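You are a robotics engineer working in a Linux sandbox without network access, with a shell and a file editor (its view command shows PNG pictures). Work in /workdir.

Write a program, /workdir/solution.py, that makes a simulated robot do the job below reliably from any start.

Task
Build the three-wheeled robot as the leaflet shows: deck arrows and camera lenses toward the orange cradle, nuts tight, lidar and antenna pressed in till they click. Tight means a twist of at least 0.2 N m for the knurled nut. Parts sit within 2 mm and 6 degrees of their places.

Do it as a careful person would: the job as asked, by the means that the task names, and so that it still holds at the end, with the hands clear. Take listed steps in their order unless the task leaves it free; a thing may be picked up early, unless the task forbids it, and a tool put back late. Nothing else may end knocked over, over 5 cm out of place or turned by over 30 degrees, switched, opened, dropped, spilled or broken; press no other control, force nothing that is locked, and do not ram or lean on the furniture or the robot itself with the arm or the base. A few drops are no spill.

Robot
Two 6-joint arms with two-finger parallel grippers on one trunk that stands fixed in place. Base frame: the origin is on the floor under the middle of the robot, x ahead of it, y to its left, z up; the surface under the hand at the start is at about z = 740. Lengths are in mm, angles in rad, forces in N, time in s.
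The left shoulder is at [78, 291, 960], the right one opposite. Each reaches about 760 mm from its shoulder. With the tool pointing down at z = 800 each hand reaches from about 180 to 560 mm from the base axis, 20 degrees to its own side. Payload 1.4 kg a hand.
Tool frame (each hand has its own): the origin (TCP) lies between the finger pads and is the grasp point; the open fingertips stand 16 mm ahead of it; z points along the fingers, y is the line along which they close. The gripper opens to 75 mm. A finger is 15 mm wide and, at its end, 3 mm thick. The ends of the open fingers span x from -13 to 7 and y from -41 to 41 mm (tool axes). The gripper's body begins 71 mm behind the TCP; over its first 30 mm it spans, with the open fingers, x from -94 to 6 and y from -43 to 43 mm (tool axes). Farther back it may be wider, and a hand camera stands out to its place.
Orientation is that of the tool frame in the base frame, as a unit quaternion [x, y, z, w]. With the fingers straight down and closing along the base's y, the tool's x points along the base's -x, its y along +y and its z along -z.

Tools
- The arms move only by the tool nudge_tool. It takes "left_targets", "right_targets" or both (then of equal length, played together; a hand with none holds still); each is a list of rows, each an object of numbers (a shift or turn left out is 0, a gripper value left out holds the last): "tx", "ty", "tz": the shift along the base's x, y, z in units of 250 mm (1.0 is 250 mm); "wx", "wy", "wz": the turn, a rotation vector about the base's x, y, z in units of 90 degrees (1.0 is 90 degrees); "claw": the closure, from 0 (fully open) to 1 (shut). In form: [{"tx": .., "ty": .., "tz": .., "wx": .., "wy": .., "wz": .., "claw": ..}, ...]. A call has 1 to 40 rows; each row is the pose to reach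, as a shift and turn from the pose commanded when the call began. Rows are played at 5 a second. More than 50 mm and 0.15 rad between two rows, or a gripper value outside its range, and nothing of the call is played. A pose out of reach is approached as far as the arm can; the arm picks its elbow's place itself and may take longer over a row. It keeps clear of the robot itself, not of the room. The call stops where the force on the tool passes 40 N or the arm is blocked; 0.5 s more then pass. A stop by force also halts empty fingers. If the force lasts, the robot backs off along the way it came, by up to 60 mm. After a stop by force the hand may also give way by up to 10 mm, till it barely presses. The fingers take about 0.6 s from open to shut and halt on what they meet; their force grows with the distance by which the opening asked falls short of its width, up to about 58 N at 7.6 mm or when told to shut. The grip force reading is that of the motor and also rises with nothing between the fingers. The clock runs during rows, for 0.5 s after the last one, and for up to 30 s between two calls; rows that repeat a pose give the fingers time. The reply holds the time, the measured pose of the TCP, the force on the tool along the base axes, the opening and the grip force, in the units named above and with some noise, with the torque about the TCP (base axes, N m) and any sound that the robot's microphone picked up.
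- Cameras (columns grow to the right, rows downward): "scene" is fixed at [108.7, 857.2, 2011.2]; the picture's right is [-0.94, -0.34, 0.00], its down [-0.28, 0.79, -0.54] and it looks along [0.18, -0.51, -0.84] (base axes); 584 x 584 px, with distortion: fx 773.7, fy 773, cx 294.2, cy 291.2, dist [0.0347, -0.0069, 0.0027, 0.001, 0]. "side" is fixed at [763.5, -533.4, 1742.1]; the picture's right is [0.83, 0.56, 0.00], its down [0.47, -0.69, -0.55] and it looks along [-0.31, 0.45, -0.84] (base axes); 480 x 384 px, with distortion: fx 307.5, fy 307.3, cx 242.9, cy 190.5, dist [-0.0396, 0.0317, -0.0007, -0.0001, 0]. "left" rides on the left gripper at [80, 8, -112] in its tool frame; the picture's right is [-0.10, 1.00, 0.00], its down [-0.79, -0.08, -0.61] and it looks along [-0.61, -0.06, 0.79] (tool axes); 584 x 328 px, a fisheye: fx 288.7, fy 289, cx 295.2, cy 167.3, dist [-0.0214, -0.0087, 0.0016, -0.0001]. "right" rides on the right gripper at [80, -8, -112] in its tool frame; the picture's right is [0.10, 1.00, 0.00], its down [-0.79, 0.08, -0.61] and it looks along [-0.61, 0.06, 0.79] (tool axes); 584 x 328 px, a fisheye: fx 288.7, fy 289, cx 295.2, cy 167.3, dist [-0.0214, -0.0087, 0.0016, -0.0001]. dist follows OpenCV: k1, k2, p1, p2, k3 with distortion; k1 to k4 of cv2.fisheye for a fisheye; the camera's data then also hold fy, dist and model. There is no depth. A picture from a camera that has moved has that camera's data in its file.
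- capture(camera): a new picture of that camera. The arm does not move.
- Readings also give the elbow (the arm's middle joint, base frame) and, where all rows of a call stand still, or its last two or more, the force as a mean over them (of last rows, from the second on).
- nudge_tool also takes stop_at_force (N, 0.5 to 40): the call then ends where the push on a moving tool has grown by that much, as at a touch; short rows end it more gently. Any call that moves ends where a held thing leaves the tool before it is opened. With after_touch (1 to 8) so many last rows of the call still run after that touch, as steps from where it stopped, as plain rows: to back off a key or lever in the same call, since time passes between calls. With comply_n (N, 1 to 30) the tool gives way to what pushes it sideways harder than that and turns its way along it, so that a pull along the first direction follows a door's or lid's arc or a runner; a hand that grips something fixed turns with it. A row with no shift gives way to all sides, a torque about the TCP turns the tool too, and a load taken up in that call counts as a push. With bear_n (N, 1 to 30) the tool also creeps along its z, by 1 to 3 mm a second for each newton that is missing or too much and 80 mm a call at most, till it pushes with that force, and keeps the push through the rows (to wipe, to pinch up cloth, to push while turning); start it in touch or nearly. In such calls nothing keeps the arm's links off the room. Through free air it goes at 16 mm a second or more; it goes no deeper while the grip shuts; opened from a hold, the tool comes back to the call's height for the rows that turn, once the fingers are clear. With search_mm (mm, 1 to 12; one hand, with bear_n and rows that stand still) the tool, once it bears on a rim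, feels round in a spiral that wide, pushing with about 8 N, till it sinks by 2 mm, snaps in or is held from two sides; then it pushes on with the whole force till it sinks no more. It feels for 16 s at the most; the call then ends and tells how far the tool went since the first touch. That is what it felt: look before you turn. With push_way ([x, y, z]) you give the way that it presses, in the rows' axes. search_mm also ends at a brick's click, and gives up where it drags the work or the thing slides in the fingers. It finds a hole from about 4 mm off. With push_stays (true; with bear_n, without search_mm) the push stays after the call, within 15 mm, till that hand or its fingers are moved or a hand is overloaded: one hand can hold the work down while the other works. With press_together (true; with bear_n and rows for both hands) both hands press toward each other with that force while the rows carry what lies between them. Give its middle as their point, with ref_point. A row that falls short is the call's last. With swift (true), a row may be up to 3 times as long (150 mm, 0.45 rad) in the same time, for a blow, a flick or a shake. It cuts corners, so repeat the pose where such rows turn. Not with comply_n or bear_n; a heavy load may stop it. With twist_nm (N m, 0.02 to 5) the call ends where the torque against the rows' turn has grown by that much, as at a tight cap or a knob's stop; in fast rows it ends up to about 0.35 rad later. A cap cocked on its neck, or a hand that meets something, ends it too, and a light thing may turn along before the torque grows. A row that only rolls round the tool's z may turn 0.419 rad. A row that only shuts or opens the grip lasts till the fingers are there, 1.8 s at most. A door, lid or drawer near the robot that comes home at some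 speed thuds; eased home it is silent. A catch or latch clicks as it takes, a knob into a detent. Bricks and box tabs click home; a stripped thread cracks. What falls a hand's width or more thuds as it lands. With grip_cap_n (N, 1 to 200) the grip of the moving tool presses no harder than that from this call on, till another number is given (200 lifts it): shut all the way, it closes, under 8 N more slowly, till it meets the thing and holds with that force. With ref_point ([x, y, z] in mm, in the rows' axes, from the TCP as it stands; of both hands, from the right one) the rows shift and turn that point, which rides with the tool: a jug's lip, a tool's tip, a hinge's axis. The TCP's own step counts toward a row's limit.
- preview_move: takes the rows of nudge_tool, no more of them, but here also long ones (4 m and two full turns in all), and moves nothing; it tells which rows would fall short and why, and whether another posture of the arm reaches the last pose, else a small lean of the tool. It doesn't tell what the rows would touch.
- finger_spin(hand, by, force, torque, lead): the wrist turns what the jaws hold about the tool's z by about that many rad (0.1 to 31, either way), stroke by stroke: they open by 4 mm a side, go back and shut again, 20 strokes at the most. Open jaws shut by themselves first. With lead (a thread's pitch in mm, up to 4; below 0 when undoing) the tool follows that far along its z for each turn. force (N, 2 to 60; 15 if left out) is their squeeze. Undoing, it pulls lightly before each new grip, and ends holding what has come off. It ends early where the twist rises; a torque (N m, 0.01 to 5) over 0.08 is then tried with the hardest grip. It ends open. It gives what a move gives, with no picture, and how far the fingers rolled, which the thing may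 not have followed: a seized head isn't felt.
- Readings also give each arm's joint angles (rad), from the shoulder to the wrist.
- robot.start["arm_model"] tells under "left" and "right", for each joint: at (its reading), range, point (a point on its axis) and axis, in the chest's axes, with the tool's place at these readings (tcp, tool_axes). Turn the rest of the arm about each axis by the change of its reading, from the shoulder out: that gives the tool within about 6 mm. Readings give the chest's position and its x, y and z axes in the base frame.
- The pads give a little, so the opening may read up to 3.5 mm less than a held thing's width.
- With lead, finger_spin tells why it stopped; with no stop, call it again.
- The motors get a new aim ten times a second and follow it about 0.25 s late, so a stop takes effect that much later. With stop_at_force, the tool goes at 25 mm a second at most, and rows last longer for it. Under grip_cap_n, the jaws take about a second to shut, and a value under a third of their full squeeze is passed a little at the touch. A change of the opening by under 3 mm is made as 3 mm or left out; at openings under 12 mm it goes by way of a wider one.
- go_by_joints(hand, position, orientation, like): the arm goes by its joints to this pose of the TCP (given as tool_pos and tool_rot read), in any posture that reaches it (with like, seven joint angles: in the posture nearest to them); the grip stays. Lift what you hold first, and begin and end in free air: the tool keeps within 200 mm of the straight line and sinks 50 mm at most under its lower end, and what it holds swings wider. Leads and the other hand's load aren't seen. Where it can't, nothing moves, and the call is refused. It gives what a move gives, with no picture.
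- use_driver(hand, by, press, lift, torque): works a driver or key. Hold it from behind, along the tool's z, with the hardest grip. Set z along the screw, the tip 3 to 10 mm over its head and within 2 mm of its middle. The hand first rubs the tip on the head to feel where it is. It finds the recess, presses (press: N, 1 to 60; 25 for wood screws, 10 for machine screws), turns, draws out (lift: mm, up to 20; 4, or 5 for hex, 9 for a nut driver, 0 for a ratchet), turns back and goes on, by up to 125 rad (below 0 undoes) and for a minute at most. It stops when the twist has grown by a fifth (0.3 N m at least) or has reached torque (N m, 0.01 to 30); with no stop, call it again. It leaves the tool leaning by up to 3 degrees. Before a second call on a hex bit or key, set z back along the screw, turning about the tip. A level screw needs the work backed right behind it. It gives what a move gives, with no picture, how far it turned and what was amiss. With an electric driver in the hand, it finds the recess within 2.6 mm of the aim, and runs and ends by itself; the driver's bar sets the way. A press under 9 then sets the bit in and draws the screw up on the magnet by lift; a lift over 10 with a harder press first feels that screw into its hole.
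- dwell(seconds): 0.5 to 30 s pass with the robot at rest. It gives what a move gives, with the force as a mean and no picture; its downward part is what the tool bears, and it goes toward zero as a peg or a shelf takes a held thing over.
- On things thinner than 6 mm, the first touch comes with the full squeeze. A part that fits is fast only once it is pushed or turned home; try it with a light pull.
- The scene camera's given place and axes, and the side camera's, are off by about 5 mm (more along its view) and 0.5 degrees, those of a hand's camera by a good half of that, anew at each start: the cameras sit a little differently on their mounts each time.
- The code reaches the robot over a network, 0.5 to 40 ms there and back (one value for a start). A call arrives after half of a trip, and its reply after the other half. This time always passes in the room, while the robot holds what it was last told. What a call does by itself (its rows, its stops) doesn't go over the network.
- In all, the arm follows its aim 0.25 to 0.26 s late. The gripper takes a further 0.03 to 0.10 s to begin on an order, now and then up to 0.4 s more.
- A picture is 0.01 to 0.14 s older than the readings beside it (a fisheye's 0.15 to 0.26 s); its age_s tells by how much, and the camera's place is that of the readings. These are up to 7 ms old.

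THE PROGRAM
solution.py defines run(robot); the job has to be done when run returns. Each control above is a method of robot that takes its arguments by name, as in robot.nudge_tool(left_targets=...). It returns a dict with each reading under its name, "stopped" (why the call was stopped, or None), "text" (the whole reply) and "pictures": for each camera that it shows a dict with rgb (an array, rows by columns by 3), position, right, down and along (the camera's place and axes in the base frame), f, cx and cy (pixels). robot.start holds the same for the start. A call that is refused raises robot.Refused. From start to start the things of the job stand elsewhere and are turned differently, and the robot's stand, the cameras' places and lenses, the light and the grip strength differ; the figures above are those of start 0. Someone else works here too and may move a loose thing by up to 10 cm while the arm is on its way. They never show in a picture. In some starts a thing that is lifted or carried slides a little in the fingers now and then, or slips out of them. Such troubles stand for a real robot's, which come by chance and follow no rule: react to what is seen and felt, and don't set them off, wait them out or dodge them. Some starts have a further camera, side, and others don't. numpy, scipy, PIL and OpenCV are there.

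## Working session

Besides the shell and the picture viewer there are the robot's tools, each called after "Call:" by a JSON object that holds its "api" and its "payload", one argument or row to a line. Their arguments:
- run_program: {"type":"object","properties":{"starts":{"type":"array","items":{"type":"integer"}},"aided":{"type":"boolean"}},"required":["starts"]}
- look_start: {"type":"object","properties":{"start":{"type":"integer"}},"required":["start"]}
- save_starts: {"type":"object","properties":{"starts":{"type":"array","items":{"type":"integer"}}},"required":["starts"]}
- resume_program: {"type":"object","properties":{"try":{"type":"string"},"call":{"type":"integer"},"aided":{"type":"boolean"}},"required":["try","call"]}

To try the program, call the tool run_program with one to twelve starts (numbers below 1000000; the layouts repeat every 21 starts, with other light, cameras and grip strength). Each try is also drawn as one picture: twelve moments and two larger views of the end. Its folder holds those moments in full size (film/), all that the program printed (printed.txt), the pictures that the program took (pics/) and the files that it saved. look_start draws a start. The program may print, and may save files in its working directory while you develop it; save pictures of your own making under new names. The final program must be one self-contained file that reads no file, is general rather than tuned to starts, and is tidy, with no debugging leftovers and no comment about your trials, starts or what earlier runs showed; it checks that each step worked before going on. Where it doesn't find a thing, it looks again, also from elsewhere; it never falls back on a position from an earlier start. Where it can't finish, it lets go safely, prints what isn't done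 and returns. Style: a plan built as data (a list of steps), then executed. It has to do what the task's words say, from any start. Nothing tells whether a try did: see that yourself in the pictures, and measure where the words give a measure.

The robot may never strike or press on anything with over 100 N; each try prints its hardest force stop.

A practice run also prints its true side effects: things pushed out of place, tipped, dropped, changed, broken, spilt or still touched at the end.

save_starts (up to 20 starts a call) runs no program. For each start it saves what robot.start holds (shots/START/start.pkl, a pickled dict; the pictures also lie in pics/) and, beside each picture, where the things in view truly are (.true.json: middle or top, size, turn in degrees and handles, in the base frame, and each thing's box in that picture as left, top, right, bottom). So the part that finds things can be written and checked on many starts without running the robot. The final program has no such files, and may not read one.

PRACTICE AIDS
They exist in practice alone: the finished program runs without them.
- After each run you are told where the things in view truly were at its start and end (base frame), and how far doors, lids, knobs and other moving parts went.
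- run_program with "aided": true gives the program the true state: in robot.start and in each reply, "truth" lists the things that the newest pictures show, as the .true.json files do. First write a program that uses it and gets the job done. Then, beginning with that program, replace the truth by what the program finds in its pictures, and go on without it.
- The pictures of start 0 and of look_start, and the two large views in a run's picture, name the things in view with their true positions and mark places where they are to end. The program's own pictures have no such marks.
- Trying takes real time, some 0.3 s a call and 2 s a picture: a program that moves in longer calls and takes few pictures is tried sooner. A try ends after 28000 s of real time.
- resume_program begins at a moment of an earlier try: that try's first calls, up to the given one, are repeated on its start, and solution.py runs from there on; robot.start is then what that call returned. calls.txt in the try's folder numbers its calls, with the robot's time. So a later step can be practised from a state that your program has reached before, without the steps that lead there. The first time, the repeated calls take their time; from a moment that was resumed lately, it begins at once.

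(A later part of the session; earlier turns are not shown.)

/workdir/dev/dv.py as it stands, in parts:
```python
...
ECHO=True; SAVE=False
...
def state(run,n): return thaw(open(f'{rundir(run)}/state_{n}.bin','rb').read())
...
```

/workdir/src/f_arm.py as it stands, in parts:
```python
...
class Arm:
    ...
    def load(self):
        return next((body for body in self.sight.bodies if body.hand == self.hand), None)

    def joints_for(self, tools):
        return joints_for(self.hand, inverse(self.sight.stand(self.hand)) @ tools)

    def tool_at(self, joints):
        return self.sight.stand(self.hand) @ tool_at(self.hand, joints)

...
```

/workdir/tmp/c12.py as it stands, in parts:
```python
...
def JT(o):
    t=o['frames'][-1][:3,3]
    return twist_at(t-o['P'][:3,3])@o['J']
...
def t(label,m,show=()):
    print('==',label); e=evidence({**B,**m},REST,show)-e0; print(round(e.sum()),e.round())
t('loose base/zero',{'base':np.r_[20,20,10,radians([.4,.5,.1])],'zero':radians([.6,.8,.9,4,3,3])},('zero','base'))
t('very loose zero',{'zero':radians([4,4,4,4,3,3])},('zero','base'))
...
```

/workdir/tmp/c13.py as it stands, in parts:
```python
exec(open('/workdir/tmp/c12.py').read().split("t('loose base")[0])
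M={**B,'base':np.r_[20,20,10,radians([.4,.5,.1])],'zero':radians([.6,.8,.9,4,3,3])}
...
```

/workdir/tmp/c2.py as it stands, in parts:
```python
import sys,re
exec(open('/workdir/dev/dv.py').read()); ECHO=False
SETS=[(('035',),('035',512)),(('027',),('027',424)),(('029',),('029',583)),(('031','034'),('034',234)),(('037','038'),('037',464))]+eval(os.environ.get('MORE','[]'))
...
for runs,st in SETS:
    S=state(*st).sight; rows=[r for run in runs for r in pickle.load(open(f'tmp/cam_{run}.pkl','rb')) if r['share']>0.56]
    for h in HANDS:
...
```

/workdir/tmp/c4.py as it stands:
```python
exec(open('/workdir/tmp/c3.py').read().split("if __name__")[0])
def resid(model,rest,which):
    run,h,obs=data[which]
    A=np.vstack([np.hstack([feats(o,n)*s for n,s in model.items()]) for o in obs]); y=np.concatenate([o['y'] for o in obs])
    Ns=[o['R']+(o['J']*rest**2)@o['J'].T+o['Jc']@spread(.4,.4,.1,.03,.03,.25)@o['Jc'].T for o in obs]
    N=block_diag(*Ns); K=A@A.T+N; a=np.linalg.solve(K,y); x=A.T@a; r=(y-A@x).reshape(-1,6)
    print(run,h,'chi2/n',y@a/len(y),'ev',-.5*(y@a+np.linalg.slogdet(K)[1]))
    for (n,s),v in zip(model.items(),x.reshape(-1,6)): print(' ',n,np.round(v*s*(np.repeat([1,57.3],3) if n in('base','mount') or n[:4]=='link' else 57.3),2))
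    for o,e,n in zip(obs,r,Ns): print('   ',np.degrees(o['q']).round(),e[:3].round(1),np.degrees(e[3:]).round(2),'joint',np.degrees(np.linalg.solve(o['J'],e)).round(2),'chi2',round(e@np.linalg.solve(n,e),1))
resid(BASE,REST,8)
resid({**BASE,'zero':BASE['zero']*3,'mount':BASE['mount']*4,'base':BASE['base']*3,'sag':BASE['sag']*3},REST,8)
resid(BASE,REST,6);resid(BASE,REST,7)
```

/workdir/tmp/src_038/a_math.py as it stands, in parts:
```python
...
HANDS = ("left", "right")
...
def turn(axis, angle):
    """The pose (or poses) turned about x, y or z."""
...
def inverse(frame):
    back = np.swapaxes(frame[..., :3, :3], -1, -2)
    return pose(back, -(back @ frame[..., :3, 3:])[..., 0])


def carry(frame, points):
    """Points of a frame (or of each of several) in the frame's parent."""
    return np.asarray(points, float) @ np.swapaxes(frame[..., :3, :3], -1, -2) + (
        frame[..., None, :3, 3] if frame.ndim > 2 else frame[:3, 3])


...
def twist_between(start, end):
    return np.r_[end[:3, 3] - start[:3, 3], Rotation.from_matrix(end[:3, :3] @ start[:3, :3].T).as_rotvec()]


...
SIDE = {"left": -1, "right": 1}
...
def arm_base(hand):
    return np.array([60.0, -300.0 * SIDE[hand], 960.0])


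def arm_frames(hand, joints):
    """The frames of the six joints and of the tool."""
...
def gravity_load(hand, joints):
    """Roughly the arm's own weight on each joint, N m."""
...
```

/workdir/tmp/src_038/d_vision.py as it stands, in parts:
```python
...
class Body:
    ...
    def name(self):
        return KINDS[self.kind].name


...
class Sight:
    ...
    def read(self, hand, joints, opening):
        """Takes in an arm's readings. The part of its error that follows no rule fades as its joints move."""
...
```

```bash
cd /workdir && cat > tmp/c14.py <<'E'
exec(open('/workdir/dev/dv.py').read()); ECHO=False
np.set_printoptions(precision=1,suppress=True,linewidth=200)
SETS=[(('037','038'),('037',464)),(('031','034'),('034',234))]
for runs,st in SETS:
    S=state(*st).sight; rows=[r for run in runs for r in pickle.load(open(f'tmp/cam_{run}.pkl','rb')) if r['share']>0.56]
    for h in HANDS:
        kept=[]
        for r in rows:
            if r['hand']==h and all(abs(r['q']-k['q']).max()>radians(7) for k in kept): kept.append(r)
        print(runs,h, 'chassis',kept[0]['C'][:3,3], 'mount',twist_between(np.eye(4),S.belief.values[h,'mount'])*np.repeat([1,57.3],3))
        for r in sorted(kept,key=lambda r:r['q'][1]):
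            q=r['q']; nom=inverse(tool_at(h,q))@r['read']
            tool=r['T']@inverse(S.belief.values[h,'mount'])@inverse(nom)
            A=turn('z',-SIDE[h]*0+q[0])[:3,:3]
            tw=twist_between(tool_at(h,q),tool)
            print('  ',str(r['call']).rjust(4),np.degrees(q).round(),'pitch',np.degrees(q[1:4].sum()).round(),'tcp',tw[:3]@A,'rot',np.degrees(tw[3:]@A),'dq',np.degrees(joints_for(h,tool)-q),'load',gravity_load(h,q)[1:5],'sd',np.sqrt(np.diag(r['cov']))[:3].max().round(1),np.degrees(np.sqrt(np.diag(r['cov']))[3:].max()).round(2))
E
OMP_NUM_THREADS=1 python tmp/c14.py
```

```text
('037', '038') left chassis [531.9  82.  740. ] mount [-0.8 -2.   2.2  0.3  0.2  0.2]
      3 [-34.  -9. 100.  68.  -0.   0.] pitch 159.0 tcp [ 8.1 -8.2  9.7] rot [ 0.5 -6.3 -1.4] dq [-2.1 -3.6  2.1 -4.8 -0.9 -0.4] load [3.6 4.8 0.3 0. ] sd 1.3 0.36
     91 [ 22.  27. 103.  40.   6.  19.] pitch 171.0 tcp [11.7 11.1  6.7] rot [ 0.3 -6.7 -1.7] dq [ 1.6 -3.7  4.2 -6.9  0.5  3.2] load [ 7.9  4.2  0.  -0. ] sd 2.1 0.26
    394 [-1. 28. 87. 58. 10. 75.] pitch 173.0 tcp [ 4.1 -3.2 10.1] rot [ 1.2 -7.  -1.2] dq [-0.9 -5.9  7.3 -8.3 -1.2  0.5] load [ 8.3  4.5 -0.  -0. ] sd 1.3 0.75
    374 [ 40.  30. 122.  -8.  28.  30.] pitch 144.0 tcp [ 7.4 23.5 22.6] rot [ 1.2 -6.6 -0.9] dq [ 3.4 -4.   2.7 -3.1  1.9  4.6] load [ 7.8  3.8  0.6 -0.2] sd 3.8 0.52
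    364 [ 44.  34. 111.  11.  36.  30.] pitch 155.0 tcp [11.1 18.4 10.2] rot [ 0.4 -6.  -1.1] dq [ 2.6 -1.8  1.6 -3.2  1.4  4.3] load [ 8.4  3.9  0.3 -0.2] sd 3.3 0.37
     15 [-11.  36.  68.  71.  23.  62.] pitch 174.0 tcp [ 9.  -1.8  4.3] rot [ 0.5 -6.7 -1.6] dq [-0.4 -4.6  6.7 -8.3 -0.4  1.3] load [ 9.2  4.6 -0.1 -0.1] sd 0.6 0.25
     72 [ 7. 37. 94. 37.  3.  7.] pitch 169.0 tcp [7.5 4.4 6.3] rot [ 0.4 -6.4 -1.7] dq [ 0.5 -4.2  6.  -8.1  0.2  2.2] load [ 9.   4.2  0.1 -0. ] sd 1.3 0.2
      9 [-25.  37.  65.  65.  -4. -73.] pitch 167.0 tcp [ 4.7 -6.9  6.7] rot [ 0.7 -6.1 -1.9] dq [-1.  -5.2  8.  -9.  -0.5  1.1] load [9.5 4.7 0.1 0. ] sd 0.6 0.32
    429 [41. 38. 96. 30. 29. 34.] pitch 163.0 tcp [12.6 16.1  8.7] rot [ 0.3 -6.5 -1.5] dq [ 2.1 -2.4  2.8 -5.   1.   4. ] load [ 9.1  4.2  0.2 -0.2] sd 4.2 0.37
    135 [-39.  38.  96.  27.   9.  18.] pitch 162.0 tcp [  6.4 -10.5   6.7] rot [ 0.8 -6.5 -1.8] dq [-1.7 -3.9  6.4 -8.9 -0.8  0.4] load [ 9.2  4.3  0.2 -0.1] sd 0.6 0.26
    150 [ 18.  39. 111. -13.  16.  35.] pitch 136.0 tcp [-0.1 10.  23.5] rot [ 1.1 -6.5 -0.8] dq [ 1.2 -4.3  5.8 -7.3  0.8  2.2] load [ 9.1  4.1  0.8 -0.1] sd 2.3 0.28
    485 [-17.  39.  85.   8.  22.  18.] pitch 132.0 tcp [-8.1 -2.7 24.3] rot [ 2.  -6.1  3.7] dq [-1.7 -7.1  9.5 -9.2 -5.5 -1.9] load [10.2  5.2  0.8 -0.1] sd 1.3 1.37
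     12 [-29.  42.  53.  77.   9.  -8.] pitch 172.0 tcp [12.2 -1.5 -1.4] rot [ 0.9 -6.8 -1.1] dq [ -0.6  -4.9   8.6 -10.3  -0.8   0.8] load [ 9.8  4.5 -0.  -0.1] sd 0.6 0.31
    481 [-16.  43.  76.  18.  23.  17.] pitch 137.0 tcp [-0.4 -2.  21.7] rot [ 1.9 -6.2  0.2] dq [-0.8 -5.3  7.  -7.5 -2.1  0.8] load [10.6  5.3  0.8 -0.1] sd 1.0 0.86
    146 [-28.  45.  75.  53.  -7. -28.] pitch 173.0 tcp [ 5.9 -7.9  2.5] rot [ 0.7 -6.  -1.3] dq [-1.3 -4.6  7.6 -9.  -0.7  0.2] load [10.   4.4 -0.   0. ] sd 0.4 0.33
    121 [21. 49. 75. 41. 18. 38.] pitch 165.0 tcp [11.8  9.8  9.3] rot [ 0.7 -6.8 -1.2] dq [ 1.  -3.8  5.7 -7.9  0.1  2.4] load [10.5  4.5  0.1 -0.1] sd 2.3 0.27
    271 [-32.  50.  48.  62. -18.  65.] pitch 160.0 tcp [12.1 -4.1  6.3] rot [ 0.1 -5.7 -1.5] dq [-0.4 -4.   7.4 -9.4  0.3  1.1] load [10.9  4.9  0.3  0.2] sd 0.6 0.29
    169 [-11.  56.  60.  42.  41.  79.] pitch 159.0 tcp [10.3  2.7  7.9] rot [ 0.6 -6.8 -0.7] dq [ 0.2 -3.4  6.7 -9.1 -0.2  1.4] load [11.4  4.8  0.3 -0.3] sd 0.4 0.18
    215 [-20.  57.  57.  56. -36. -78.] pitch 170.0 tcp [10.7 -3.   3.8] rot [ 0.3 -5.5 -1.7] dq [ -0.4  -4.1   7.9 -10.3  -0.    1.7] load [11.2  4.6  0.   0.2] sd 0.5 0.5
    190 [-32.  64.  51.  34.   3.  32.] pitch 148.0 tcp [11.  -1.   8.4] rot [ 0.7 -5.5 -1.1] dq [-0.2 -3.3  6.9 -9.  -0.1  1.1] load [12.2  5.1  0.5 -0. ] sd 0.5 0.39
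('037', '038') right chassis [531.9  82.  740. ] mount [-0.1  0.6  1.8 -0.1  0.7  0.1]
      6 [ 35.  -9. 100.  68.  -1.   0.] pitch 160.0 tcp [ 3.4  1.6 -3.2] rot [ 1.8  0.4 -2.9] dq [-0.6  0.9 -0.1 -0.4 -0.9  2.7] load [3.6 4.8 0.3 0. ] sd 1.6 0.36
    413 [ -5.  16. 103.  54.   3.   8.] pitch 173.0 tcp [6.3 1.2 1.6] rot [ 2.1 -0.1 -3.1] dq [-1.   1.2 -1.9  0.7 -1.8  2.4] load [ 6.7  4.5 -0.  -0. ] sd 3.7 0.52
    152 [ 36.  18. 141. -18.   8.  87.] pitch 141.0 tcp [ 4.1 -6.  -2.2] rot [ 2.6  0.5 -2.1] dq [-1.6  1.2 -1.3  0.9 -1.6  2.1] load [ 5.9  3.5  0.7 -0. ] sd 0.8 0.16
    108 [ 30.  24. 115.  21. -28. -95.] pitch 160.0 tcp [ 0.7 -6.4 -2.9] rot [ 1.7  2.1 -3.1] dq [-1.2  1.2 -1.4  1.  -0.9  2.7] load [7.4 4.2 0.3 0.2] sd 0.9 0.19
    410 [ 14.  31.  86.  56. -14.  14.] pitch 173.0 tcp [ 7.  -0.2 -0.2] rot [ 1.5  0.9 -3.2] dq [-0.8  1.7 -2.2  0.8 -1.2  2.7] load [ 8.6  4.5 -0.   0.1] sd 1.5 0.31
     44 [ 41.  33.  72.  64.  14. 101.] pitch 169.0 tcp [ 5.4 -3.  -4.8] rot [ 1.4  0.1 -3.2] dq [-0.6  1.7 -1.7  0.8 -0.9  2.9] load [ 9.1  4.7  0.1 -0.1] sd 0.8 0.3
    486 [31. 34. 69. 37. -1.  8.] pitch 141.0 tcp [ 2.4 -1.7 -3.9] rot [ 2.6  0.9 -1.7] dq [-0.8  1.4 -1.6  1.  -1.4  2.3] load [9.8 5.3 0.7 0. ] sd 0.7 0.21
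    149 [  23.   40.   66.   74.  -18. -102.] pitch 180.0 tcp [ 2.7 -2.7 -1.3] rot [ 1.2  1.4 -3.6] dq [-0.8  1.8 -2.7  1.3 -1.2  3. ] load [ 9.5  4.4 -0.2  0.1] sd 1.0 0.27
     19 [ 38.  40.  65.  39.   1. -69.] pitch 144.0 tcp [ 0.7 -5.7 -7.9] rot [ 2.6  1.  -2.4] dq [-1.   1.7 -2.1  1.3 -1.4  2.6] load [10.4  5.3  0.6 -0. ] sd 0.5 0.24
     22 [39. 43. 51. 63. -9.  1.] pitch 157.0 tcp [ 2.4 -4.3 -3.4] rot [ 1.8  1.2 -3.2] dq [-1.   1.7 -2.2  1.3 -0.8  2.8] load [10.3  4.9  0.3  0.1] sd 0.6 0.21
     25 [43. 43. 55. 54.  5. 59.] pitch 152.0 tcp [ 4.3 -5.9 -4.1] rot [ 2.   0.6 -2.8] dq [-1.   1.8 -2.2  1.2 -1.   2.5] load [10.5  5.1  0.5 -0. ] sd 0.6 0.29
    164 [23. 56. 68. 27. -8. 81.] pitch 151.0 tcp [ 5.7 -8.6 -2.2] rot [ 2.6  0.9 -2.5] dq [-1.3  1.8 -2.7  1.4 -1.7  2.3] load [11.5  4.9  0.5  0.1] sd 0.7 0.4
    108 [ 19.  64.  49.  72. -40.  -6.] pitch 185.0 tcp [ 7.9 -2.1  2.9] rot [ 0.5  2.  -3.1] dq [-0.7  2.5 -5.   2.4 -0.7  3.1] load [11.4  4.3 -0.3  0.3] sd 1.8 0.36
('031', '034') left chassis [523.4  80.9 740. ] mount [ 0.9 -1.4  1.3 -0.2  0.2  0. ]
      3 [-35.  -9. 100.  68.  -0.  -0.] pitch 159.0 tcp [-5.5  5.5 -0.2] rot [ 1.2 -1.5 -3. ] dq [ 0.7 -2.6  2.4 -1.4  0.2  3.8] load [3.5 4.8 0.3 0. ] sd 1.2 0.31
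     29 [-10.  10. 106.  58.  -1. -21.] pitch 174.0 tcp [2.1 8.8 2. ] rot [ 0.4 -1.5 -3.3] dq [ 1.2 -0.9  0.5 -1.1  0.2  4.5] load [ 5.9  4.5 -0.1 -0. ] sd 1.0 0.31
    148 [-29.  14. 139.  -1. -26. -40.] pitch 152.0 tcp [-3.5  7.2  3.6] rot [ 1.  -0.9 -2.9] dq [ 1.5 -2.1  2.7 -3.6  1.3  4.8] load [5.4 3.6 0.4 0.2] sd 0.8 0.17
    284 [-24.  15. 108.  39.  -7.  96.] pitch 161.0 tcp [-3.4 -0.2  2.7] rot [ 0.7 -1.1 -1.3] dq [-0.1 -1.9  2.4 -1.8 -0.3  1.3] load [6.7 4.7 0.3 0.1] sd 0.6 0.24
      9 [-14.  16. 108.  18.  25. -74.] pitch 142.0 tcp [-6.2  1.2  1.9] rot [ 1.3 -1.9 -3. ] dq [ 0.4 -1.   0.9 -0.1  1.   3.9] load [ 7.2  5.   0.7 -0.2] sd 0.7 0.31
    308 [-46.  17. 147. -26. -42.  86.] pitch 139.0 tcp [-6.3 -1.4  3.9] rot [ 1.3 -0.5 -1. ] dq [-0.4 -1.2  2.7 -3.1 -0.6  1.7] load [5.4 3.1 0.7 0.2] sd 0.7 0.2
    326 [ -8.  23.  97.  61.  17. -76.] pitch 181.0 tcp [-3.1  1.2 -0.4] rot [ 0.6 -1.9 -1.7] dq [-0.1 -1.5  1.9 -1.8 -0.6  1.7] load [ 7.4  4.3 -0.2 -0.2] sd 0.7 0.31
    329 [-4. 24. 96. 43. 26. 86.] pitch 162.0 tcp [-2.8  0.6  2.6] rot [ 0.7 -1.9 -1.4] dq [-0.  -1.9  2.5 -1.8 -0.2  1.7] load [ 7.9  4.7  0.2 -0.2] sd 0.8 0.24
    266 [ 10.  26. 103.  39.  43. -30.] pitch 168.0 tcp [-3.1  4.4  0.8] rot [ 0.6 -2.2 -0.6] dq [ 0.5 -1.6  1.8 -1.2 -0.3  1.7] load [ 7.8  4.3  0.1 -0.3] sd 0.7 0.24
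    287 [-41.  27.  88.  49. -28. -81.] pitch 164.0 tcp [-3.7 -2.7  0.9] rot [ 1.  -0.6 -1.3] dq [-0.7 -1.6  2.5 -1.9 -0.8  1. ] load [8.3 4.7 0.2 0.2] sd 0.5 0.2
    281 [-18.  27.  82.  56.  17.  83.] pitch 165.0 tcp [-2.7  1.6  0.9] rot [ 0.8 -1.7 -1.1] dq [-0.  -2.1  3.2 -2.4 -0.5  1.3] load [ 8.4  4.8  0.2 -0.1] sd 0.6 0.27
    278 [-16.  30.  79.  49.  12.  59.] pitch 159.0 tcp [-3.   1.4  2.8] rot [ 0.7 -1.6 -1.1] dq [ 0.  -2.2  3.1 -2.2 -0.2  1.3] load [ 8.9  4.9  0.3 -0.1] sd 0.5 0.24
     15 [-11.  33.  71.  53.  17.  69.] pitch 157.0 tcp [ 1.2 -0.2  1.7] rot [ 0.8 -1.6 -3.1] dq [ 0.1 -0.9  1.4 -1.1  0.6  3.4] load [ 9.3  5.   0.3 -0.1] sd 0.6 0.26
     32 [29. 34. 72. 70.  1. 12.] pitch 177.0 tcp [16.4 -0.1 -0.6] rot [-0.2 -1.4 -3.2] dq [-0.2  2.7 -4.4  0.4  0.4  3. ] load [ 8.9  4.5 -0.1 -0. ] sd 3.4 0.52
    320 [-46.  36.  92.  47. -37.  43.] pitch 175.0 tcp [-4.  -2.1 -0.1] rot [ 0.9 -0.7 -1.2] dq [-0.6 -1.7  3.4 -2.8 -0.8  0.9] load [ 8.8  4.2 -0.1  0.3] sd 0.6 0.29
    166 [-24.  42.  73.  24.  -6.  -9.] pitch 140.0 tcp [-7.5 -5.1  4. ] rot [ 2.1 -0.9 -1.8] dq [-1.  -2.8  4.4 -2.7 -1.   2. ] load [10.6  5.3  0.7  0. ] sd 0.5 0.35
    323 [-24.  43.  56.  66. -14. -46.] pitch 165.0 tcp [-2.9 -1.4 -0.1] rot [ 0.9 -1.  -1.3] dq [-0.5 -2.4  4.3 -3.1 -0.7  1.1] load [10.2  4.8  0.1  0.1] sd 0.6 0.26
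     12 [-31.  48.  45.  75. -18.  20.] pitch 168.0 tcp [-2.6 -0.7  0.3] rot [ 0.8 -1.1 -3. ] dq [-0.4 -4.5  8.1 -5.7 -0.2  2.9] load [10.5  4.6  0.1  0.1] sd 0.5 0.23
    162 [-30.  58.  48.  49. -37. -52.] pitch 155.0 tcp [-3.7 -2.3  0.4] rot [ 1.5 -0.7 -1.7] dq [-0.6 -3.4  7.1 -5.7 -0.9  2.1] load [11.7  5.   0.4  0.2] sd 0.6 0.29
('031', '034') right chassis [523.4  80.9 740. ] mount [-0.9  1.7  0.9 -0.   0.2 -0. ]
      6 [ 35.  -9. 100.  69.  -1.   1.] pitch 160.0 tcp [-4.7  3.1 -6.4] rot [-2.6  4.  -2.1] dq [ 2.5  2.5 -1.2  2.9  3.8  3.5] load [3.6 4.8 0.3 0. ] sd 1.7 0.34
    246 [ 16.   9. 153. -29.  17.  20.] pitch 133.0 tcp [  0.8  -1.  -11. ] rot [-1.8  4.4 -0.9] dq [ 1.1  3.2 -3.8  5.1  2.7  0.2] load [ 4.6  3.4  0.8 -0.1] sd 2.9 0.24
    249 [ 17.  17. 154. -37.  18.  21.] pitch 134.0 tcp [  1.   -1.8 -10.9] rot [-1.6  4.4 -1.2] dq [ 0.9  2.7 -4.1  6.   2.5  0.4] load [ 5.1  2.8  0.8 -0.1] sd 2.0 0.24
     51 [ -6.  33.  73.  60.  -4. -35.] pitch 165.0 tcp [-21.    1.6  -3.4] rot [-2.3  4.2 -2. ] dq [ 1.1 -0.6  1.5  3.2  2.9  2.6] load [9.  4.8 0.1 0. ] sd 3.8 0.36
    273 [49. 41. 71. 17. 12. 14.] pitch 130.0 tcp [ -3.3 -11.6 -18.8] rot [-2.4  4.4 -1.3] dq [-0.4  3.4 -3.8  4.5  2.3 -1.2] load [10.8  5.5  0.9 -0.1] sd 0.4 0.18
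    307 [ 44.  42.  76.  10. -11.  -9.] pitch 128.0 tcp [ -1.4 -12.  -20.2] rot [-2.1  4.  -1.6] dq [-0.5  3.2 -3.6  4.6  2.2 -0.9] load [10.8  5.5  1.   0.1] sd 0.5 0.34
    265 [48. 42. 76. 10. 12. 14.] pitch 129.0 tcp [ -3.1  -8.4 -17.8] rot [-2.2  4.9 -0.8] dq [-0.2  3.5 -4.7  5.8  2.  -1.3] load [10.8  5.4  0.9 -0.1] sd 0.4 0.21
    300 [43. 45. 85.  0. -9. -6.] pitch 130.0 tcp [ -1.4 -11.5 -18.7] rot [-2.3  4.6 -1.5] dq [-0.4  3.5 -4.9  6.1  2.4 -0.9] load [10.7  5.1  0.9  0. ] sd 0.2 0.11
    303 [ 43.  46.  65.  21. -12. -10.] pitch 132.0 tcp [ -1.2  -8.3 -16.1] rot [-2.2  4.2 -1.3] dq [-0.1  3.9 -5.8  6.3  2.4 -0.7] load [11.2  5.5  0.9  0.1] sd 0.5 0.33
     25 [50. 48. 51. 46. 14. 72.] pitch 145.0 tcp [ -0.4 -12.4 -16.6] rot [-2.6  4.7 -2.7] dq [ -0.2   6.9 -11.    9.1   3.5   0.7] load [11.1  5.2  0.6 -0.1] sd 0.5 0.24
    261 [50. 48. 63. 22. 12. 15.] pitch 133.0 tcp [ -3.7  -8.7 -15.5] rot [-2.5  4.3 -0.8] dq [-0.1  3.6 -4.9  5.4  2.3 -1.4] load [11.3  5.5  0.9 -0.1] sd 0.4 0.16
    131 [ 13.  49.  66.  35. -48.  42.] pitch 151.0 tcp [ -0.6  -0.3 -12.3] rot [-2.4  3.8 -2.9] dq [0.5 0.5 0.1 1.2 3.7 2.8] load [11.   5.   0.4  0.3] sd 0.7 0.23
     19 [ 45.  50.  45.  60.  11. -71.] pitch 154.0 tcp [-6.  -7.9 -7.8] rot [-2.4  4.8 -2.6] dq [  0.    7.9 -13.6  10.9   3.3   1.5] load [11.   5.   0.4 -0.1] sd 0.7 0.26
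     22 [44. 52. 36. 73. 10. -4.] pitch 160.0 tcp [-8.8 -3.1 -6.4] rot [-2.5  4.8 -2.1] dq [  0.5  10.3 -18.7  13.5   3.1   1.8] load [10.9  4.7  0.2 -0.1] sd 0.6 0.25
    167 [ 17.  53.  50.  40. -43.  31.] pitch 144.0 tcp [ -3.   -4.1 -16.5] rot [-2.3  4.6 -3.5] dq [0.3 0.5 0.6 2.  4.  2.3] load [11.5  5.2  0.6  0.3] sd 1.5 0.4
```

```bash
cd /workdir && cat > tmp/c15.py <<'E'
exec(open('/workdir/dev/dv.py').read()); ECHO=False
np.set_printoptions(precision=1,suppress=True,linewidth=200)
SETS=[(('037','038'),('037',464)),(('031','034'),('034',234)),(('035',),('035',512))]
for runs,st in SETS:
    S=state(*st).sight; rows=[r for run in runs for r in pickle.load(open(f'tmp/cam_{run}.pkl','rb')) if r['share']>0.56]
    for h in HANDS:
        kept=[]
        for r in rows:
            if r['hand']==h and all(abs(r['q']-k['q']).max()>radians(7) for k in kept): kept.append(r)
        print(runs,h)
        for r in sorted(kept,key=lambda r:r['q'][1]):
            if np.sqrt(np.diag(r['cov']))[:3].max()>1.75 or np.degrees(np.sqrt(np.diag(r['cov']))[3:].max())>.5: continue
            q=r['q']; nom=inverse(tool_at(h,q))@r['read']
            tool=r['T']@inverse(S.belief.values[h,'mount'])@inverse(nom)
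            A=turn('z',q[0])[:3,:3]
            F=arm_frames(h,q); E=tool@inverse(F[-1]); 
            e=lambda p:(carry(E,p)-p)
            tw=twist_between(F[-1],tool)
            print('  ',str(r['call']).rjust(4),np.degrees(q).round(),'pitch',np.degrees(q[1:4].sum()).round(),'tcp',tw[:3]@A,'j5',e(F[4][:3,3])@A,'j4',e(F[3][:3,3])@A,'at',(F[3][:3,3]-arm_base(h))@A,'rot',np.degrees(tw[3:]@A))
E
OMP_NUM_THREADS=1 python tmp/c15.py
```

```text
('037', '038') left
      3 [-34.  -9. 100.  68.  -0.   0.] pitch 159.0 tcp [ 8.1 -8.2  9.7] j5 [-10.6  -9.    6.8] j4 [-18.1  -8.9   3.5] at [225.6  -0.  315.2] rot [ 0.5 -6.3 -1.4]
     15 [-11.  36.  68.  71.  23.  62.] pitch 174.0 tcp [ 9.  -1.8  4.3] j5 [-10.1  -3.2   3.9] j4 [-18.7  -3.5   2.6] at [426.3   0.  214.9] rot [ 0.5 -6.7 -1.6]
     72 [ 7. 37. 94. 37.  3.  7.] pitch 169.0 tcp [7.5 4.4 6.3] j5 [-11.7   3.2   6.4] j4 [-19.8   3.3   4.3] at [402.4   0.   95.1] rot [ 0.4 -6.4 -1.7]
      9 [-25.  37.  65.  65.  -4. -73.] pitch 167.0 tcp [ 4.7 -6.9  6.7] j5 [-12.   -7.7   3.5] j4 [-19.6  -7.9   1.3] at [431.1   0.  218.8] rot [ 0.7 -6.1 -1.9]
    135 [-39.  38.  96.  27.   9.  18.] pitch 162.0 tcp [  6.4 -10.5   6.7] j5 [-12.6 -12.2   4.4] j4 [-20.4 -12.3   1.4] at [400.5  -0.   77.7] rot [ 0.8 -6.5 -1.8]
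     12 [-29.  42.  53.  77.   9.  -8.] pitch 172.0 tcp [12.2 -1.5 -1.4] j5 [-7.2 -4.4  0.2] j4 [-15.7  -5.2  -1.5] at [444.7  -0.  237.2] rot [ 0.9 -6.8 -1.1]
    146 [-28.  45.  75.  53.  -7. -28.] pitch 173.0 tcp [ 5.9 -7.9  2.5] j5 [-12.1 -10.1   3.4] j4 [-19.7 -10.6   2.1] at [448.9   0.  117. ] rot [ 0.7 -6.  -1.3]
    271 [-32.  50.  48.  62. -18.  65.] pitch 160.0 tcp [12.1 -4.1  6.3] j5 [-4.1 -3.3  2. ] j4 [-10.9  -2.6  -0.9] at [473.1   0.  196.1] rot [ 0.1 -5.7 -1.5]
    169 [-11.  56.  60.  42.  41.  79.] pitch 159.0 tcp [10.3  2.7  7.9] j5 [-5.8  1.8  2.1] j4 [-13.8   1.5  -1.5] at [485.3  -0.   92.3] rot [ 0.6 -6.8 -0.7]
    190 [-32.  64.  51.  34.   3.  32.] pitch 148.0 tcp [11.  -1.   8.4] j5 [-4.7 -1.9  2.1] j4 [-10.5  -1.9  -2. ] at [505.4  -0.   66. ] rot [ 0.7 -5.5 -1.1]
('037', '038') right
      6 [ 35.  -9. 100.  68.  -1.   0.] pitch 160.0 tcp [ 3.4  1.6 -3.2] j5 [ 4.5 -2.8 -3.2] j4 [ 5.  -3.7 -3. ] at [226.9   0.  315.3] rot [ 1.8  0.4 -2.9]
    152 [ 36.  18. 141. -18.   8.  87.] pitch 141.0 tcp [ 4.1 -6.  -2.2] j5 [ 4.5 -8.1 -2.2] j4 [ 5.  -8.9 -1.8] at [246.3   0.   45.8] rot [ 2.6  0.5 -2.1]
    108 [ 30.  24. 115.  21. -28. -95.] pitch 160.0 tcp [ 0.7 -6.4 -2.9] j5 [ 4.3 -7.7 -1.9] j4 [ 6.8 -8.4 -1. ] at [333.9  -0.   98.5] rot [ 1.7  2.1 -3.1]
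    410 [ 14.  31.  86.  56. -14.  14.] pitch 173.0 tcp [ 7.  -0.2 -0.2] j5 [ 6.6 -5.6 -1.9] j4 [ 7.8 -7.  -1.8] at [401.5   0.  168.6] rot [ 1.5  0.9 -3.2]
     44 [ 41.  33.  72.  64.  14. 101.] pitch 169.0 tcp [ 5.4 -3.  -4.8] j5 [ 5.6 -4.8 -4.7] j4 [ 5.7 -5.8 -4.7] at [417.8  -0.  212.1] rot [ 1.4  0.1 -3.2]
    486 [31. 34. 69. 37. -1.  8.] pitch 141.0 tcp [ 2.4 -1.7 -3.9] j5 [ 4.4 -6.7 -3.3] j4 [ 5.2 -7.9 -2.7] at [420.5  -0.  219.4] rot [ 2.6  0.9 -1.7]
    149 [  23.   40.   66.   74.  -18. -102.] pitch 180.0 tcp [ 2.7 -2.7 -1.3] j5 [ 5.9 -5.9 -1.4] j4 [ 7.6 -7.6 -1.5] at [442.  -0. 191.] rot [ 1.2  1.4 -3.6]
     19 [ 38.  40.  65.  39.   1. -69.] pitch 144.0 tcp [ 0.7 -5.7 -7.9] j5 [ 4.9 -8.9 -4.6] j4 [ 6.  -9.9 -3.9] at [442.2   0.  193.8] rot [ 2.6  1.  -2.4]
     22 [39. 43. 51. 63. -9.  1.] pitch 157.0 tcp [ 2.4 -4.3 -3.4] j5 [ 4.4 -8.2 -3.8] j4 [ 5.8 -8.7 -3.2] at [448.7   0.  236.7] rot [ 1.8  1.2 -3.2]
     25 [43. 43. 55. 54.  5. 59.] pitch 152.0 tcp [ 4.3 -5.9 -4.1] j5 [ 4.7 -8.8 -4.4] j4 [ 5.3 -9.5 -4.1] at [452.4   0.  214.6] rot [ 2.   0.6 -2.8]
    164 [23. 56. 68. 27. -8. 81.] pitch 151.0 tcp [ 5.7 -8.6 -2.2] j5 [  5.  -11.9  -4.1] j4 [  6.  -13.3  -3.6] at [476.2   0.   62.6] rot [ 2.6  0.9 -2.5]
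('031', '034') left
      3 [-35.  -9. 100.  68.  -0.  -0.] pitch 159.0 tcp [-5.5  5.5 -0.2] j5 [-10.1   2.9  -0.8] j4 [-11.9   2.9  -1.5] at [224.7  -0.  316. ] rot [ 1.2 -1.5 -3. ]
     29 [-10.  10. 106.  58.  -1. -21.] pitch 174.0 tcp [2.1 8.8 2. ] j5 [-1.6  6.5  2.6] j4 [-3.5  6.5  2.4] at [312.8   0.  206.9] rot [ 0.4 -1.5 -3.3]
    148 [-29.  14. 139.  -1. -26. -40.] pitch 152.0 tcp [-3.5  7.2  3.6] j5 [-8.3  7.   2. ] j4 [-9.3  7.7  1.5] at [246.8   0.   65. ] rot [ 1.  -0.9 -2.9]
    284 [-24.  15. 108.  39.  -7.  96.] pitch 161.0 tcp [-3.4 -0.2  2.7] j5 [-7.8 -0.8  0.7] j4 [-9.1 -1.1  0.3] at [326.7  -0.  174.2] rot [ 0.7 -1.1 -1.3]
      9 [-14.  16. 108.  18.  25. -74.] pitch 142.0 tcp [-6.2  1.2  1.9] j5 [-4.2  2.3  2.1] j4 [-6.1  3.4  0.5] at [328.3  -0.  165.8] rot [ 1.3 -1.9 -3. ]
    308 [-46.  17. 147. -26. -42.  86.] pitch 139.0 tcp [-6.3 -1.4  3.9] j5 [-9.4 -1.9  0.1] j4 [-9.9 -2.3 -0.3] at [221.   -0.   31.6] rot [ 1.3 -0.5 -1. ]
    326 [ -8.  23.  97.  61.  17. -76.] pitch 181.0 tcp [-3.1  1.2 -0.4] j5 [-5.2 -0.6  0.9] j4 [-7.6 -1.4  0.8] at [366.1   0.  173.5] rot [ 0.6 -1.9 -1.7]
    329 [-4. 24. 96. 43. 26. 86.] pitch 162.0 tcp [-2.8  0.6  2.6] j5 [-7.3 -0.1  1.3] j4 [-9.7 -0.4  0.6] at [369.5   0.  172.1] rot [ 0.7 -1.9 -1.4]
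    266 [ 10.  26. 103.  39.  43. -30.] pitch 168.0 tcp [-3.1  4.4  0.8] j5 [-5.9  3.2  2.6] j4 [-8.7  2.7  2. ] at [364.1   0.  130.1] rot [ 0.6 -2.2 -0.6]
    287 [-41.  27.  88.  49. -28. -81.] pitch 164.0 tcp [-3.7 -2.7  0.9] j5 [-6.2 -4.6 -0.2] j4 [-7.  -5.4 -0.4] at [387.   0. 186.] rot [ 1.  -0.6 -1.3]
    281 [-18.  27.  82.  56.  17.  83.] pitch 165.0 tcp [-2.7  1.6  0.9] j5 [-7.5 -0.  -0.2] j4 [-9.6 -0.7 -0.8] at [392.6  -0.  210. ] rot [ 0.8 -1.7 -1.1]
    278 [-16.  30.  79.  49.  12.  59.] pitch 159.0 tcp [-3.   1.4  2.8] j5 [-7.7  0.2  1.5] j4 [-9.6 -0.2  0.7] at [402.3   0.  205.1] rot [ 0.7 -1.6 -1.1]
     15 [-11.  33.  71.  53.  17.  69.] pitch 157.0 tcp [ 1.2 -0.2  1.7] j5 [-2.8  0.7  0.4] j4 [-4.7  1.4 -0.5] at [415.6  -0.  220.8] rot [ 0.8 -1.6 -3.1]
    320 [-46.  36.  92.  47. -37.  43.] pitch 175.0 tcp [-4.  -2.1 -0.1] j5 [-8.  -4.4 -1.8] j4 [-8.9 -5.4 -1.9] at [405.8  -0.  108. ] rot [ 0.9 -0.7 -1.2]
    166 [-24.  42.  73.  24.  -6.  -9.] pitch 140.0 tcp [-7.5 -5.1  4. ] j5 [-10.3  -8.3   2.3] j4 [-11.1  -8.8   1.6] at [445.3   0.  145.2] rot [ 2.1 -0.9 -1.8]
    323 [-24.  43.  56.  66. -14. -46.] pitch 165.0 tcp [-2.9 -1.4 -0.1] j5 [-6.  -3.9 -0.5] j4 [-7.2 -4.6 -0.9] at [453.1   0.  212.3] rot [ 0.9 -1.  -1.3]
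     12 [-31.  48.  45.  75. -18.  20.] pitch 168.0 tcp [-2.6 -0.7  0.3] j5 [-9.3 -3.3 -0.5] j4 [-10.7  -3.4  -0.9] at [464.5  -0.  222.7] rot [ 0.8 -1.1 -3. ]
    162 [-30.  58.  48.  49. -37. -52.] pitch 155.0 tcp [-3.7 -2.3  0.4] j5 [-7.7 -5.  -2.1] j4 [-8.5 -5.9 -2.5] at [495.7  -0.  130.3] rot [ 1.5 -0.7 -1.7]
('031', '034') right
      6 [ 35.  -9. 100.  69.  -1.   1.] pitch 160.0 tcp [-4.7  3.1 -6.4] j5 [ 7.4 11.2 -5.8] j4 [12.4 15.2 -4.2] at [226.3   0.  315.8] rot [-2.6  4.  -2.1]
    273 [49. 41. 71. 17. 12. 14.] pitch 130.0 tcp [ -3.3 -11.6 -18.8] j5 [  8.1  -3.5 -12.8] j4 [11.9 -0.2 -8.6] at [444.3  -0.  160.4] rot [-2.4  4.4 -1.3]
    307 [ 44.  42.  76.  10. -11.  -9.] pitch 128.0 tcp [ -1.4 -12.  -20.2] j5 [  7.7  -4.2 -12.5] j4 [11.  -1.  -8.6] at [441.3  -0.  136. ] rot [-2.1  4.  -1.6]
    265 [48. 42. 76. 10. 12. 14.] pitch 129.0 tcp [ -3.1  -8.4 -17.8] j5 [  9.2  -1.5 -10.7] j4 [13.3  1.2 -6.1] at [441.5   0.  130.2] rot [-2.2  4.9 -0.8]
    300 [43. 45. 85.  0. -9. -6.] pitch 130.0 tcp [ -1.4 -11.5 -18.7] j5 [  9.6  -3.3 -10.6] j4 [13.7  0.2 -6.3] at [432.5  -0.   77.2] rot [-2.3  4.6 -1.5]
    303 [ 43.  46.  65.  21. -12. -10.] pitch 132.0 tcp [ -1.2  -8.3 -16.1] j5 [ 8.9 -0.8 -8.8] j4 [12.7  2.3 -5. ] at [460.9   0.  151.9] rot [-2.2  4.2 -1.3]
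     25 [50. 48. 51. 46. 14. 72.] pitch 145.0 tcp [ -0.4 -12.4 -16.6] j5 [ 12.3  -1.8 -10.1] j4 [17.6  2.8 -6.9] at [466.2  -0.  200.8] rot [-2.6  4.7 -2.7]
    261 [50. 48. 63. 22. 12. 15.] pitch 133.0 tcp [ -3.7  -8.7 -15.5] j5 [  7.7  -1.1 -10.2] j4 [11.6  2.  -6.3] at [465.7  -0.  150. ] rot [-2.5  4.3 -0.8]
    131 [ 13.  49.  66.  35. -48.  42.] pitch 151.0 tcp [ -0.6  -0.3 -12.3] j5 [-1.3  4.6 -5.3] j4 [ 3.2  9.1 -3.2] at [467.5  -0.  119.7] rot [-2.4  3.8 -2.9]
     19 [ 45.  50.  45.  60.  11. -71.] pitch 154.0 tcp [-6.  -7.9 -7.8] j5 [ 9.9  0.4 -7. ] j4 [15.7  4.6 -4.6] at [470.1   0.  212.2] rot [-2.4  4.8 -2.6]
     22 [44. 52. 36. 73. 10. -4.] pitch 160.0 tcp [-8.8 -3.1 -6.4] j5 [ 6.6  4.4 -7.5] j4 [12.6  8.3 -5.8] at [470.7  -0.  232.1] rot [-2.5  4.8 -2.1]
    167 [ 17.  53.  50.  40. -43.  31.] pitch 144.0 tcp [ -3.   -4.1 -16.5] j5 [-1.9  2.3 -8.7] j4 [ 3.1  7.3 -5.5] at [482.2   0.  162.8] rot [-2.3  4.6 -3.5]
('035',) left
      3 [-35.  -9. 100.  68.  -0.  -0.] pitch 160.0 tcp [-3.7  0.1  0.8] j5 [-7.2 -4.5  0.3] j4 [-8.6 -5.6 -0.2] at [223.6   0.  316.1] rot [ 1.8 -1.1 -2.6]
      9 [-36.  15.  99.  34.   6. -80.] pitch 149.0 tcp [-5.3 -1.5 -1.8] j5 [-5.4 -5.4 -0.3] j4 [-6.6 -6.9 -1. ] at [336.9   0.  207.3] rot [ 2.8 -1.  -2.4]
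    213 [-15.  23.  97.  41.  33. -42.] pitch 161.0 tcp [-4.9  0.4 -2.1] j5 [-6.1 -3.5  1.3] j4 [-9.  -4.8  0.2] at [363.6  -0.  174.6] rot [ 1.9 -2.4 -2.1]
    116 [-57.  28. 112.  46.  -9.  61.] pitch 186.0 tcp [ 3.8 -3.2 -1.1] j5 [-1.3 -6.6 -1.5] j4 [-2.3 -7.8 -1.4] at [347.9  -0.   85.6] rot [ 0.7 -0.7 -2.7]
     12 [-41.  41.  57.  75.  -2. -10.] pitch 172.0 tcp [-1.9 -0.9 -0.9] j5 [-4.6 -6.1 -0.7] j4 [-5.7 -7.4 -0.8] at [444.1  -0.  225.5] rot [ 1.4 -0.9 -2.9]
     15 [-27.  43.  57.  74.  14.  65.] pitch 174.0 tcp [ 0.5 -2.1 -0.1] j5 [-4.3 -5.4 -0.2] j4 [-6.4 -6.4 -0.4] at [451.   -0.  211.5] rot [ 1.2 -1.6 -3.1]
     64 [-66.  53.  64.  68.   2.  20.] pitch 185.0 tcp [ 0.7 -2.9 -4.2] j5 [-2.  -9.3 -3.7] j4 [ -3.  -11.1  -3.7] at [477.1   0.   96.8] rot [ 1.1 -0.7 -3.5]
    144 [-18.  61.  47.  57.  48.  99.] pitch 165.0 tcp [-2.  -0.9  0.2] j5 [-6.4 -3.4  0.4] j4 [-10.   -4.8  -0.7] at [502.6  -0.  108.3] rot [ 1.6 -2.9 -1.5]
('035',) right
     83 [ 25. -12. 152.   9. -33. -70.] pitch 149.0 tcp [-2.2  2.2  1.9] j5 [-5.7  7.2  1.9] j4 [-6.1  9.6  1.7] at [170.2   0.  109.2] rot [-0.5 -0.4 -2.9]
      6 [ 34.  -9. 100.  69.  -1.  -0.] pitch 160.0 tcp [1.6 6.9 2. ] j5 [-3.4  9.9  1.5] j4 [-5.4 12.   0.7] at [224.   -0.  315.5] rot [-0.7 -1.7 -2.8]
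    212 [ 29.  22. 114. -12. -12. -11.] pitch 124.0 tcp [-2.3  7.3  4.3] j5 [-4.4  7.7  2.6] j4 [-4.8  8.3  1.8] at [332.5  -0.  110.7] rot [ 0.7 -0.7 -1.1]
     19 [ 33.  24.  85.  62. -13. -64.] pitch 171.0 tcp [-0.3  5.8  1.5] j5 [-3.4 10.5  1.2] j4 [-4.8 12.9  0.9] at [379.8   0.  217.9] rot [-1.4 -1.1 -2.6]
    296 [ 19.  29.  92.  60. -23.  92.] pitch 181.0 tcp [-0.5  2.9 -2. ] j5 [-5.3  7.   1.1] j4 [-6.7  9.2  1.1] at [387.6  -0.  156.9] rot [-1.7 -1.  -1.3]
     25 [50. 33. 73. 61. 19. 66.] pitch 167.0 tcp [4.7 6.6 0.1] j5 [-1.1 11.2 -1.2] j4 [-3.9 13.5 -1.9] at [417.4  -0.  210. ] rot [-1.2 -2.2 -2.5]
     22 [ 51.  39.  66.  69.  27. -18.] pitch 174.0 tcp [3.  8.5 0.1] j5 [-0.5 11.  -0.8] j4 [-4.  13.1 -1.2] at [438.3   0.  199.7] rot [-1.4 -2.8 -2.3]
    248 [ 59.  39.  76.  59.  26. -90.] pitch 175.0 tcp [2.8 9.8 0.7] j5 [ 2.2 14.2 -3.3] j4 [-0.4 16.8 -3.7] at [434.2   0.  151. ] rot [-1.8 -2.  -1.9]
    127 [ 54.  44.  80.  48. -13.  -6.] pitch 172.0 tcp [ 1.9  6.8 -3.2] j5 [-3.  11.8 -1.7] j4 [-4.6 14.7 -2. ] at [440.6  -0.  100.8] rot [-2.  -1.3 -2.2]
    153 [21. 50. 66. 66. -3. 79.] pitch 182.0 tcp [ 1.6  2.1 -1.7] j5 [-5.1  6.7  0. ] j4 [-7.2  8.9  0. ] at [468.    0.  116.6] rot [-1.7 -1.7 -2.3]
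```

```bash
cd /workdir && cat > tmp/c16.py <<'E'
exec(open('/workdir/tmp/c12.py').read().split("t('loose base")[0])
f1=feats
def feats(o,name):
    if name[:3]=='dls':
        _,lam,w=name.split('_'); lam,w=float(lam),float(w)
        Jt=JT(o)*np.repeat([1,w],3)[:,None]
        dq=Jt.T@np.linalg.inv(Jt@Jt.T+lam**2*np.eye(6))
        return o['J']@dq*np.array([1,1,1,0,0,0])
    return f1(o,name)
Z=radians([.6,.6,.7,3.5,2.2,2.6])
for w in (100,300,1000):
  for lam in (10,20,30,50,80):
    t(f'dls {lam} {w}',{f'dls_{lam}_{w}':np.r_[12,12,4,0,0,0],'zero':Z,'base':np.r_[6,6,2,radians([.4,.5,.1])]})
E
OMP_NUM_THREADS=1 python tmp/c16.py | paste - -
```

```text
== dls 10 100	-5 [-2. -1. -2. -2. -1. -1. -2.  0.  7. -2.]
== dls 20 100	-8 [-3. -1. -2. -2. -2. -2. -4. -0.  9. -2.]
== dls 30 100	-11 [-3. -2. -2. -3. -2. -2. -5. -1. 10. -3.]
== dls 50 100	-16 [-4. -2. -3. -3. -2. -2. -5. -1. 10. -3.]
== dls 80 100	-20 [-4. -3. -3. -3. -2. -2. -5. -2.  8. -3.]
== dls 10 300	0 [-1. -1. -1. -1. -1. -1. -0.  2.  7. -1.]
== dls 20 300	4 [-2. -1. -1. -2. -1. -1. -2.  2. 13. -1.]
== dls 30 300	7 [-2. -1. -2. -2. -1. -1. -2.  2. 18. -1.]
== dls 50 300	8 [-2. -1. -2. -2. -2. -1. -3.  1. 23. -2.]
== dls 80 300	6 [-3. -1. -2. -2. -2. -2. -4.  0. 24. -2.]
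== dls 10 1000	0 [-1. -1. -1. -1. -1. -1. -0.  2.  7. -1.]
== dls 20 1000	8 [-2. -1. -1. -1. -1. -1. -1.  3. 15. -1.]
== dls 30 1000	16 [-2. -1. -1. -1. -1. -1. -2.  3. 24. -1.]
== dls 50 1000	22 [-2. -1. -2. -2. -2. -1. -2.  2. 33. -1.]
== dls 80 1000	18 [-3. -1. -2. -2. -2. -1. -3.  1. 34. -2.]
```

```bash
cd /workdir && cat n; ls -d tries/* runs/* 2>/dev/null | tail -8; cat dev/dv.py; R=$(ls -d */035_* | head -1); echo $R; grep -E "fit (left|right) (chassis|lower|upper)" $R/notes.txt | head -3; grep -E "fit (left|right) (chassis|lower|upper)" $R/notes.txt | wc -l
```

```text
#!/bin/bash
# n [run] [grep -v pattern]: short notes of a run
d=$(ls -d /workdir/runs/${1:-}* | tail -1); echo $d; grep -v " fit \|candidate\|found ${2:+\\|$2}" $d/notes.txt | sed 's/  */ /g' | cut -c1-${W:-200}
runs/031_start13
runs/032_start13
runs/033_start13
runs/034_start13
runs/035_start95
runs/036_start95
runs/037_start115
runs/038_start115
import sys,pickle,glob,json,time,os
sys.path.insert(0,'/workdir/dev')
for f in sorted(glob.glob('/workdir/src/*.py'))+['/workdir/dev/tail.py']: exec(compile(open(f).read(),f,'exec'))
from base import runlog,pics,load,things,save
ECHO=True; SAVE=False
def rundir(run):
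    a=str(run).split('_'); return glob.glob(f'/workdir/runs/{int(a[0]):03d}_'+('start'+a[1] if len(a)>1 else '*'))[0]
def tape(run):
    L=pickle.load(open(rundir(run)+'/tape.pkl','rb'))
    for e in L:
        for p in e[2].get('pictures',{}).values(): p['rgb']=cv2.imdecode(np.frombuffer(p['rgb'],np.uint8),1)
    return L
def state(run,n): return thaw(open(f'{rundir(run)}/state_{n}.bin','rb').read())
class Replay:
    """feeds the recorded replies in order, whatever is asked"""
    class Refused(Exception): pass
    class End(BaseException): pass
    def __init__(s,L,i=0,stop=None): s.L=L; s.i=i; s.start=L[i][2]; s.stop=stop or len(L)-1
    def __getattr__(s,name):
        def call(**kw):
            if s.i>=s.stop: raise Replay.End()
            s.i+=1; e=s.L[s.i]
            assert e[0]==name and set(e[1])>={k for k in kw if 'targets' in k} and e[1].get('camera')==kw.get('camera'),(s.i,e[0],list(e[1]),name,list(kw))
            return e[2]
        return call
def rd(S,r):
    for h in HANDS:
        q=np.array(r[h+'_joint angles']); s=SIDE[h]; q=np.array([s*q[0],q[1],q[3],q[4],s*(q[5]-np.pi/2),s*q[6]])
        S.read(h,q,r[h+'_gripper_width'])
def draw(S,pic,bodies,sc=2,label=''):
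    im=cv2.resize((255*(pic.rgb/255.)**.75).astype(np.uint8),None,fx=sc,fy=sc,interpolation=cv2.INTER_CUBIC)
    for b in bodies:
        e=S.edges(pic,b,1500)
        if e is None: continue
        for p,t in zip(e.pixels,e.trust):
            x,y=np.round((p+.5)*sc-.5).astype(int); im[y:y+1+(sc>2),x:x+1+(sc>2)]=(0,255,0) if t>.9 else (255,0,255)
    cv2.putText(im,str(label),(4,14),0,.5,(255,255,0),1); return im
def sheet(ims,cols,path='/workdir/tmp/a.png'):
    H=max(i.shape[0] for i in ims);W=max(i.shape[1] for i in ims); m=np.zeros(((len(ims)+cols-1)//cols*H,cols*W,3),np.uint8)
    for k,i in enumerate(ims): m[k//cols*H:k//cols*H+i.shape[0],k%cols*W:k%cols*W+i.shape[1]]=i
    save(path,m)
def truthpose(t):
    n=t['name']; c=np.array(t['centre']); Y=turn('z',radians(t['yaw'])); P=pose(at=c)@Y
    if n=='drive unit': return 'drive',P@turn('y',-radians(min(t['tilt'],11.5)))@shift(6)
    if 'spacer' in n: return n.split()[0],P@turn('x',radians(t['tilt']))
    if 'deck' in n: return n.split()[0],P@turn('z',-np.pi/2)@shift(z=-t['size'][2]/2)
    k={'robot battery':'battery','robot computer':'computer','stereo camera':'stereo','knurled nut':'nut'}[n]
    return k,P@turn('z',-np.pi/2)@shift(z=-t['size'][2]/2)
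CENTRES={0:(425,-20),4:(475,-70),6:(475,30)}
def centre(lay):
    if lay%21 in CENTRES: return CENTRES[lay%21]
    c=[t['centre'] for t in things(lay%21) if t['name']=='upper deck'][0]; return c[0]-45,c[1]+235

def views(run):
    """yields (index, camera, picture data, last readings) and every reading in between via cb"""
    L=tape(run); return L
class Feed:
    """walks a tape: readings go into the rig, pictures are returned"""
    def __init__(s,run,rig=None,i=0):
        s.L=tape(run); s.i=i; s.start=s.L[0][2]; s.rig=rig or Rig(s); s.S=s.rig.sight
    def next(s):
        while s.i+1<len(s.L):
            s.i+=1; n,kw,r,_=s.L[s.i]
            if n=='capture': return s.S.take(kw['camera'],r['pictures'][kw['camera']])
            if 'refused' not in r: s.rig.take_in(r)
def last_state(run):
    return state(run,max(int(f.split('_')[-1][:-4]) for f in glob.glob(rundir(run)+'/state_*.bin')))
def start_of(run): return int(rundir(run).split('start')[-1])
runs/035_start95
[29 51s]    fit left chassis 0.76 216 (4.27 4203.13) moved [ 0.4   0.34 -0.13  0.05 -0.08 -0.04] sd [2.4  2.58 2.05 0.3  0.32 0.27]
[35 60s]    fit left chassis 0.76 320 (3.80 4420.73) moved [-0.53  0.78 -1.31  0.16  0.03  0.04] sd [3.88 2.43 2.63 0.38 0.46 0.22]
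[38 63s]    fit left chassis 0.76 92 (5.04 1079.24) moved [-0.99 -0.57  0.26 -0.08  0.17  0.03] sd [2.89 1.82 1.51 0.26 0.39 0.23]
371
```

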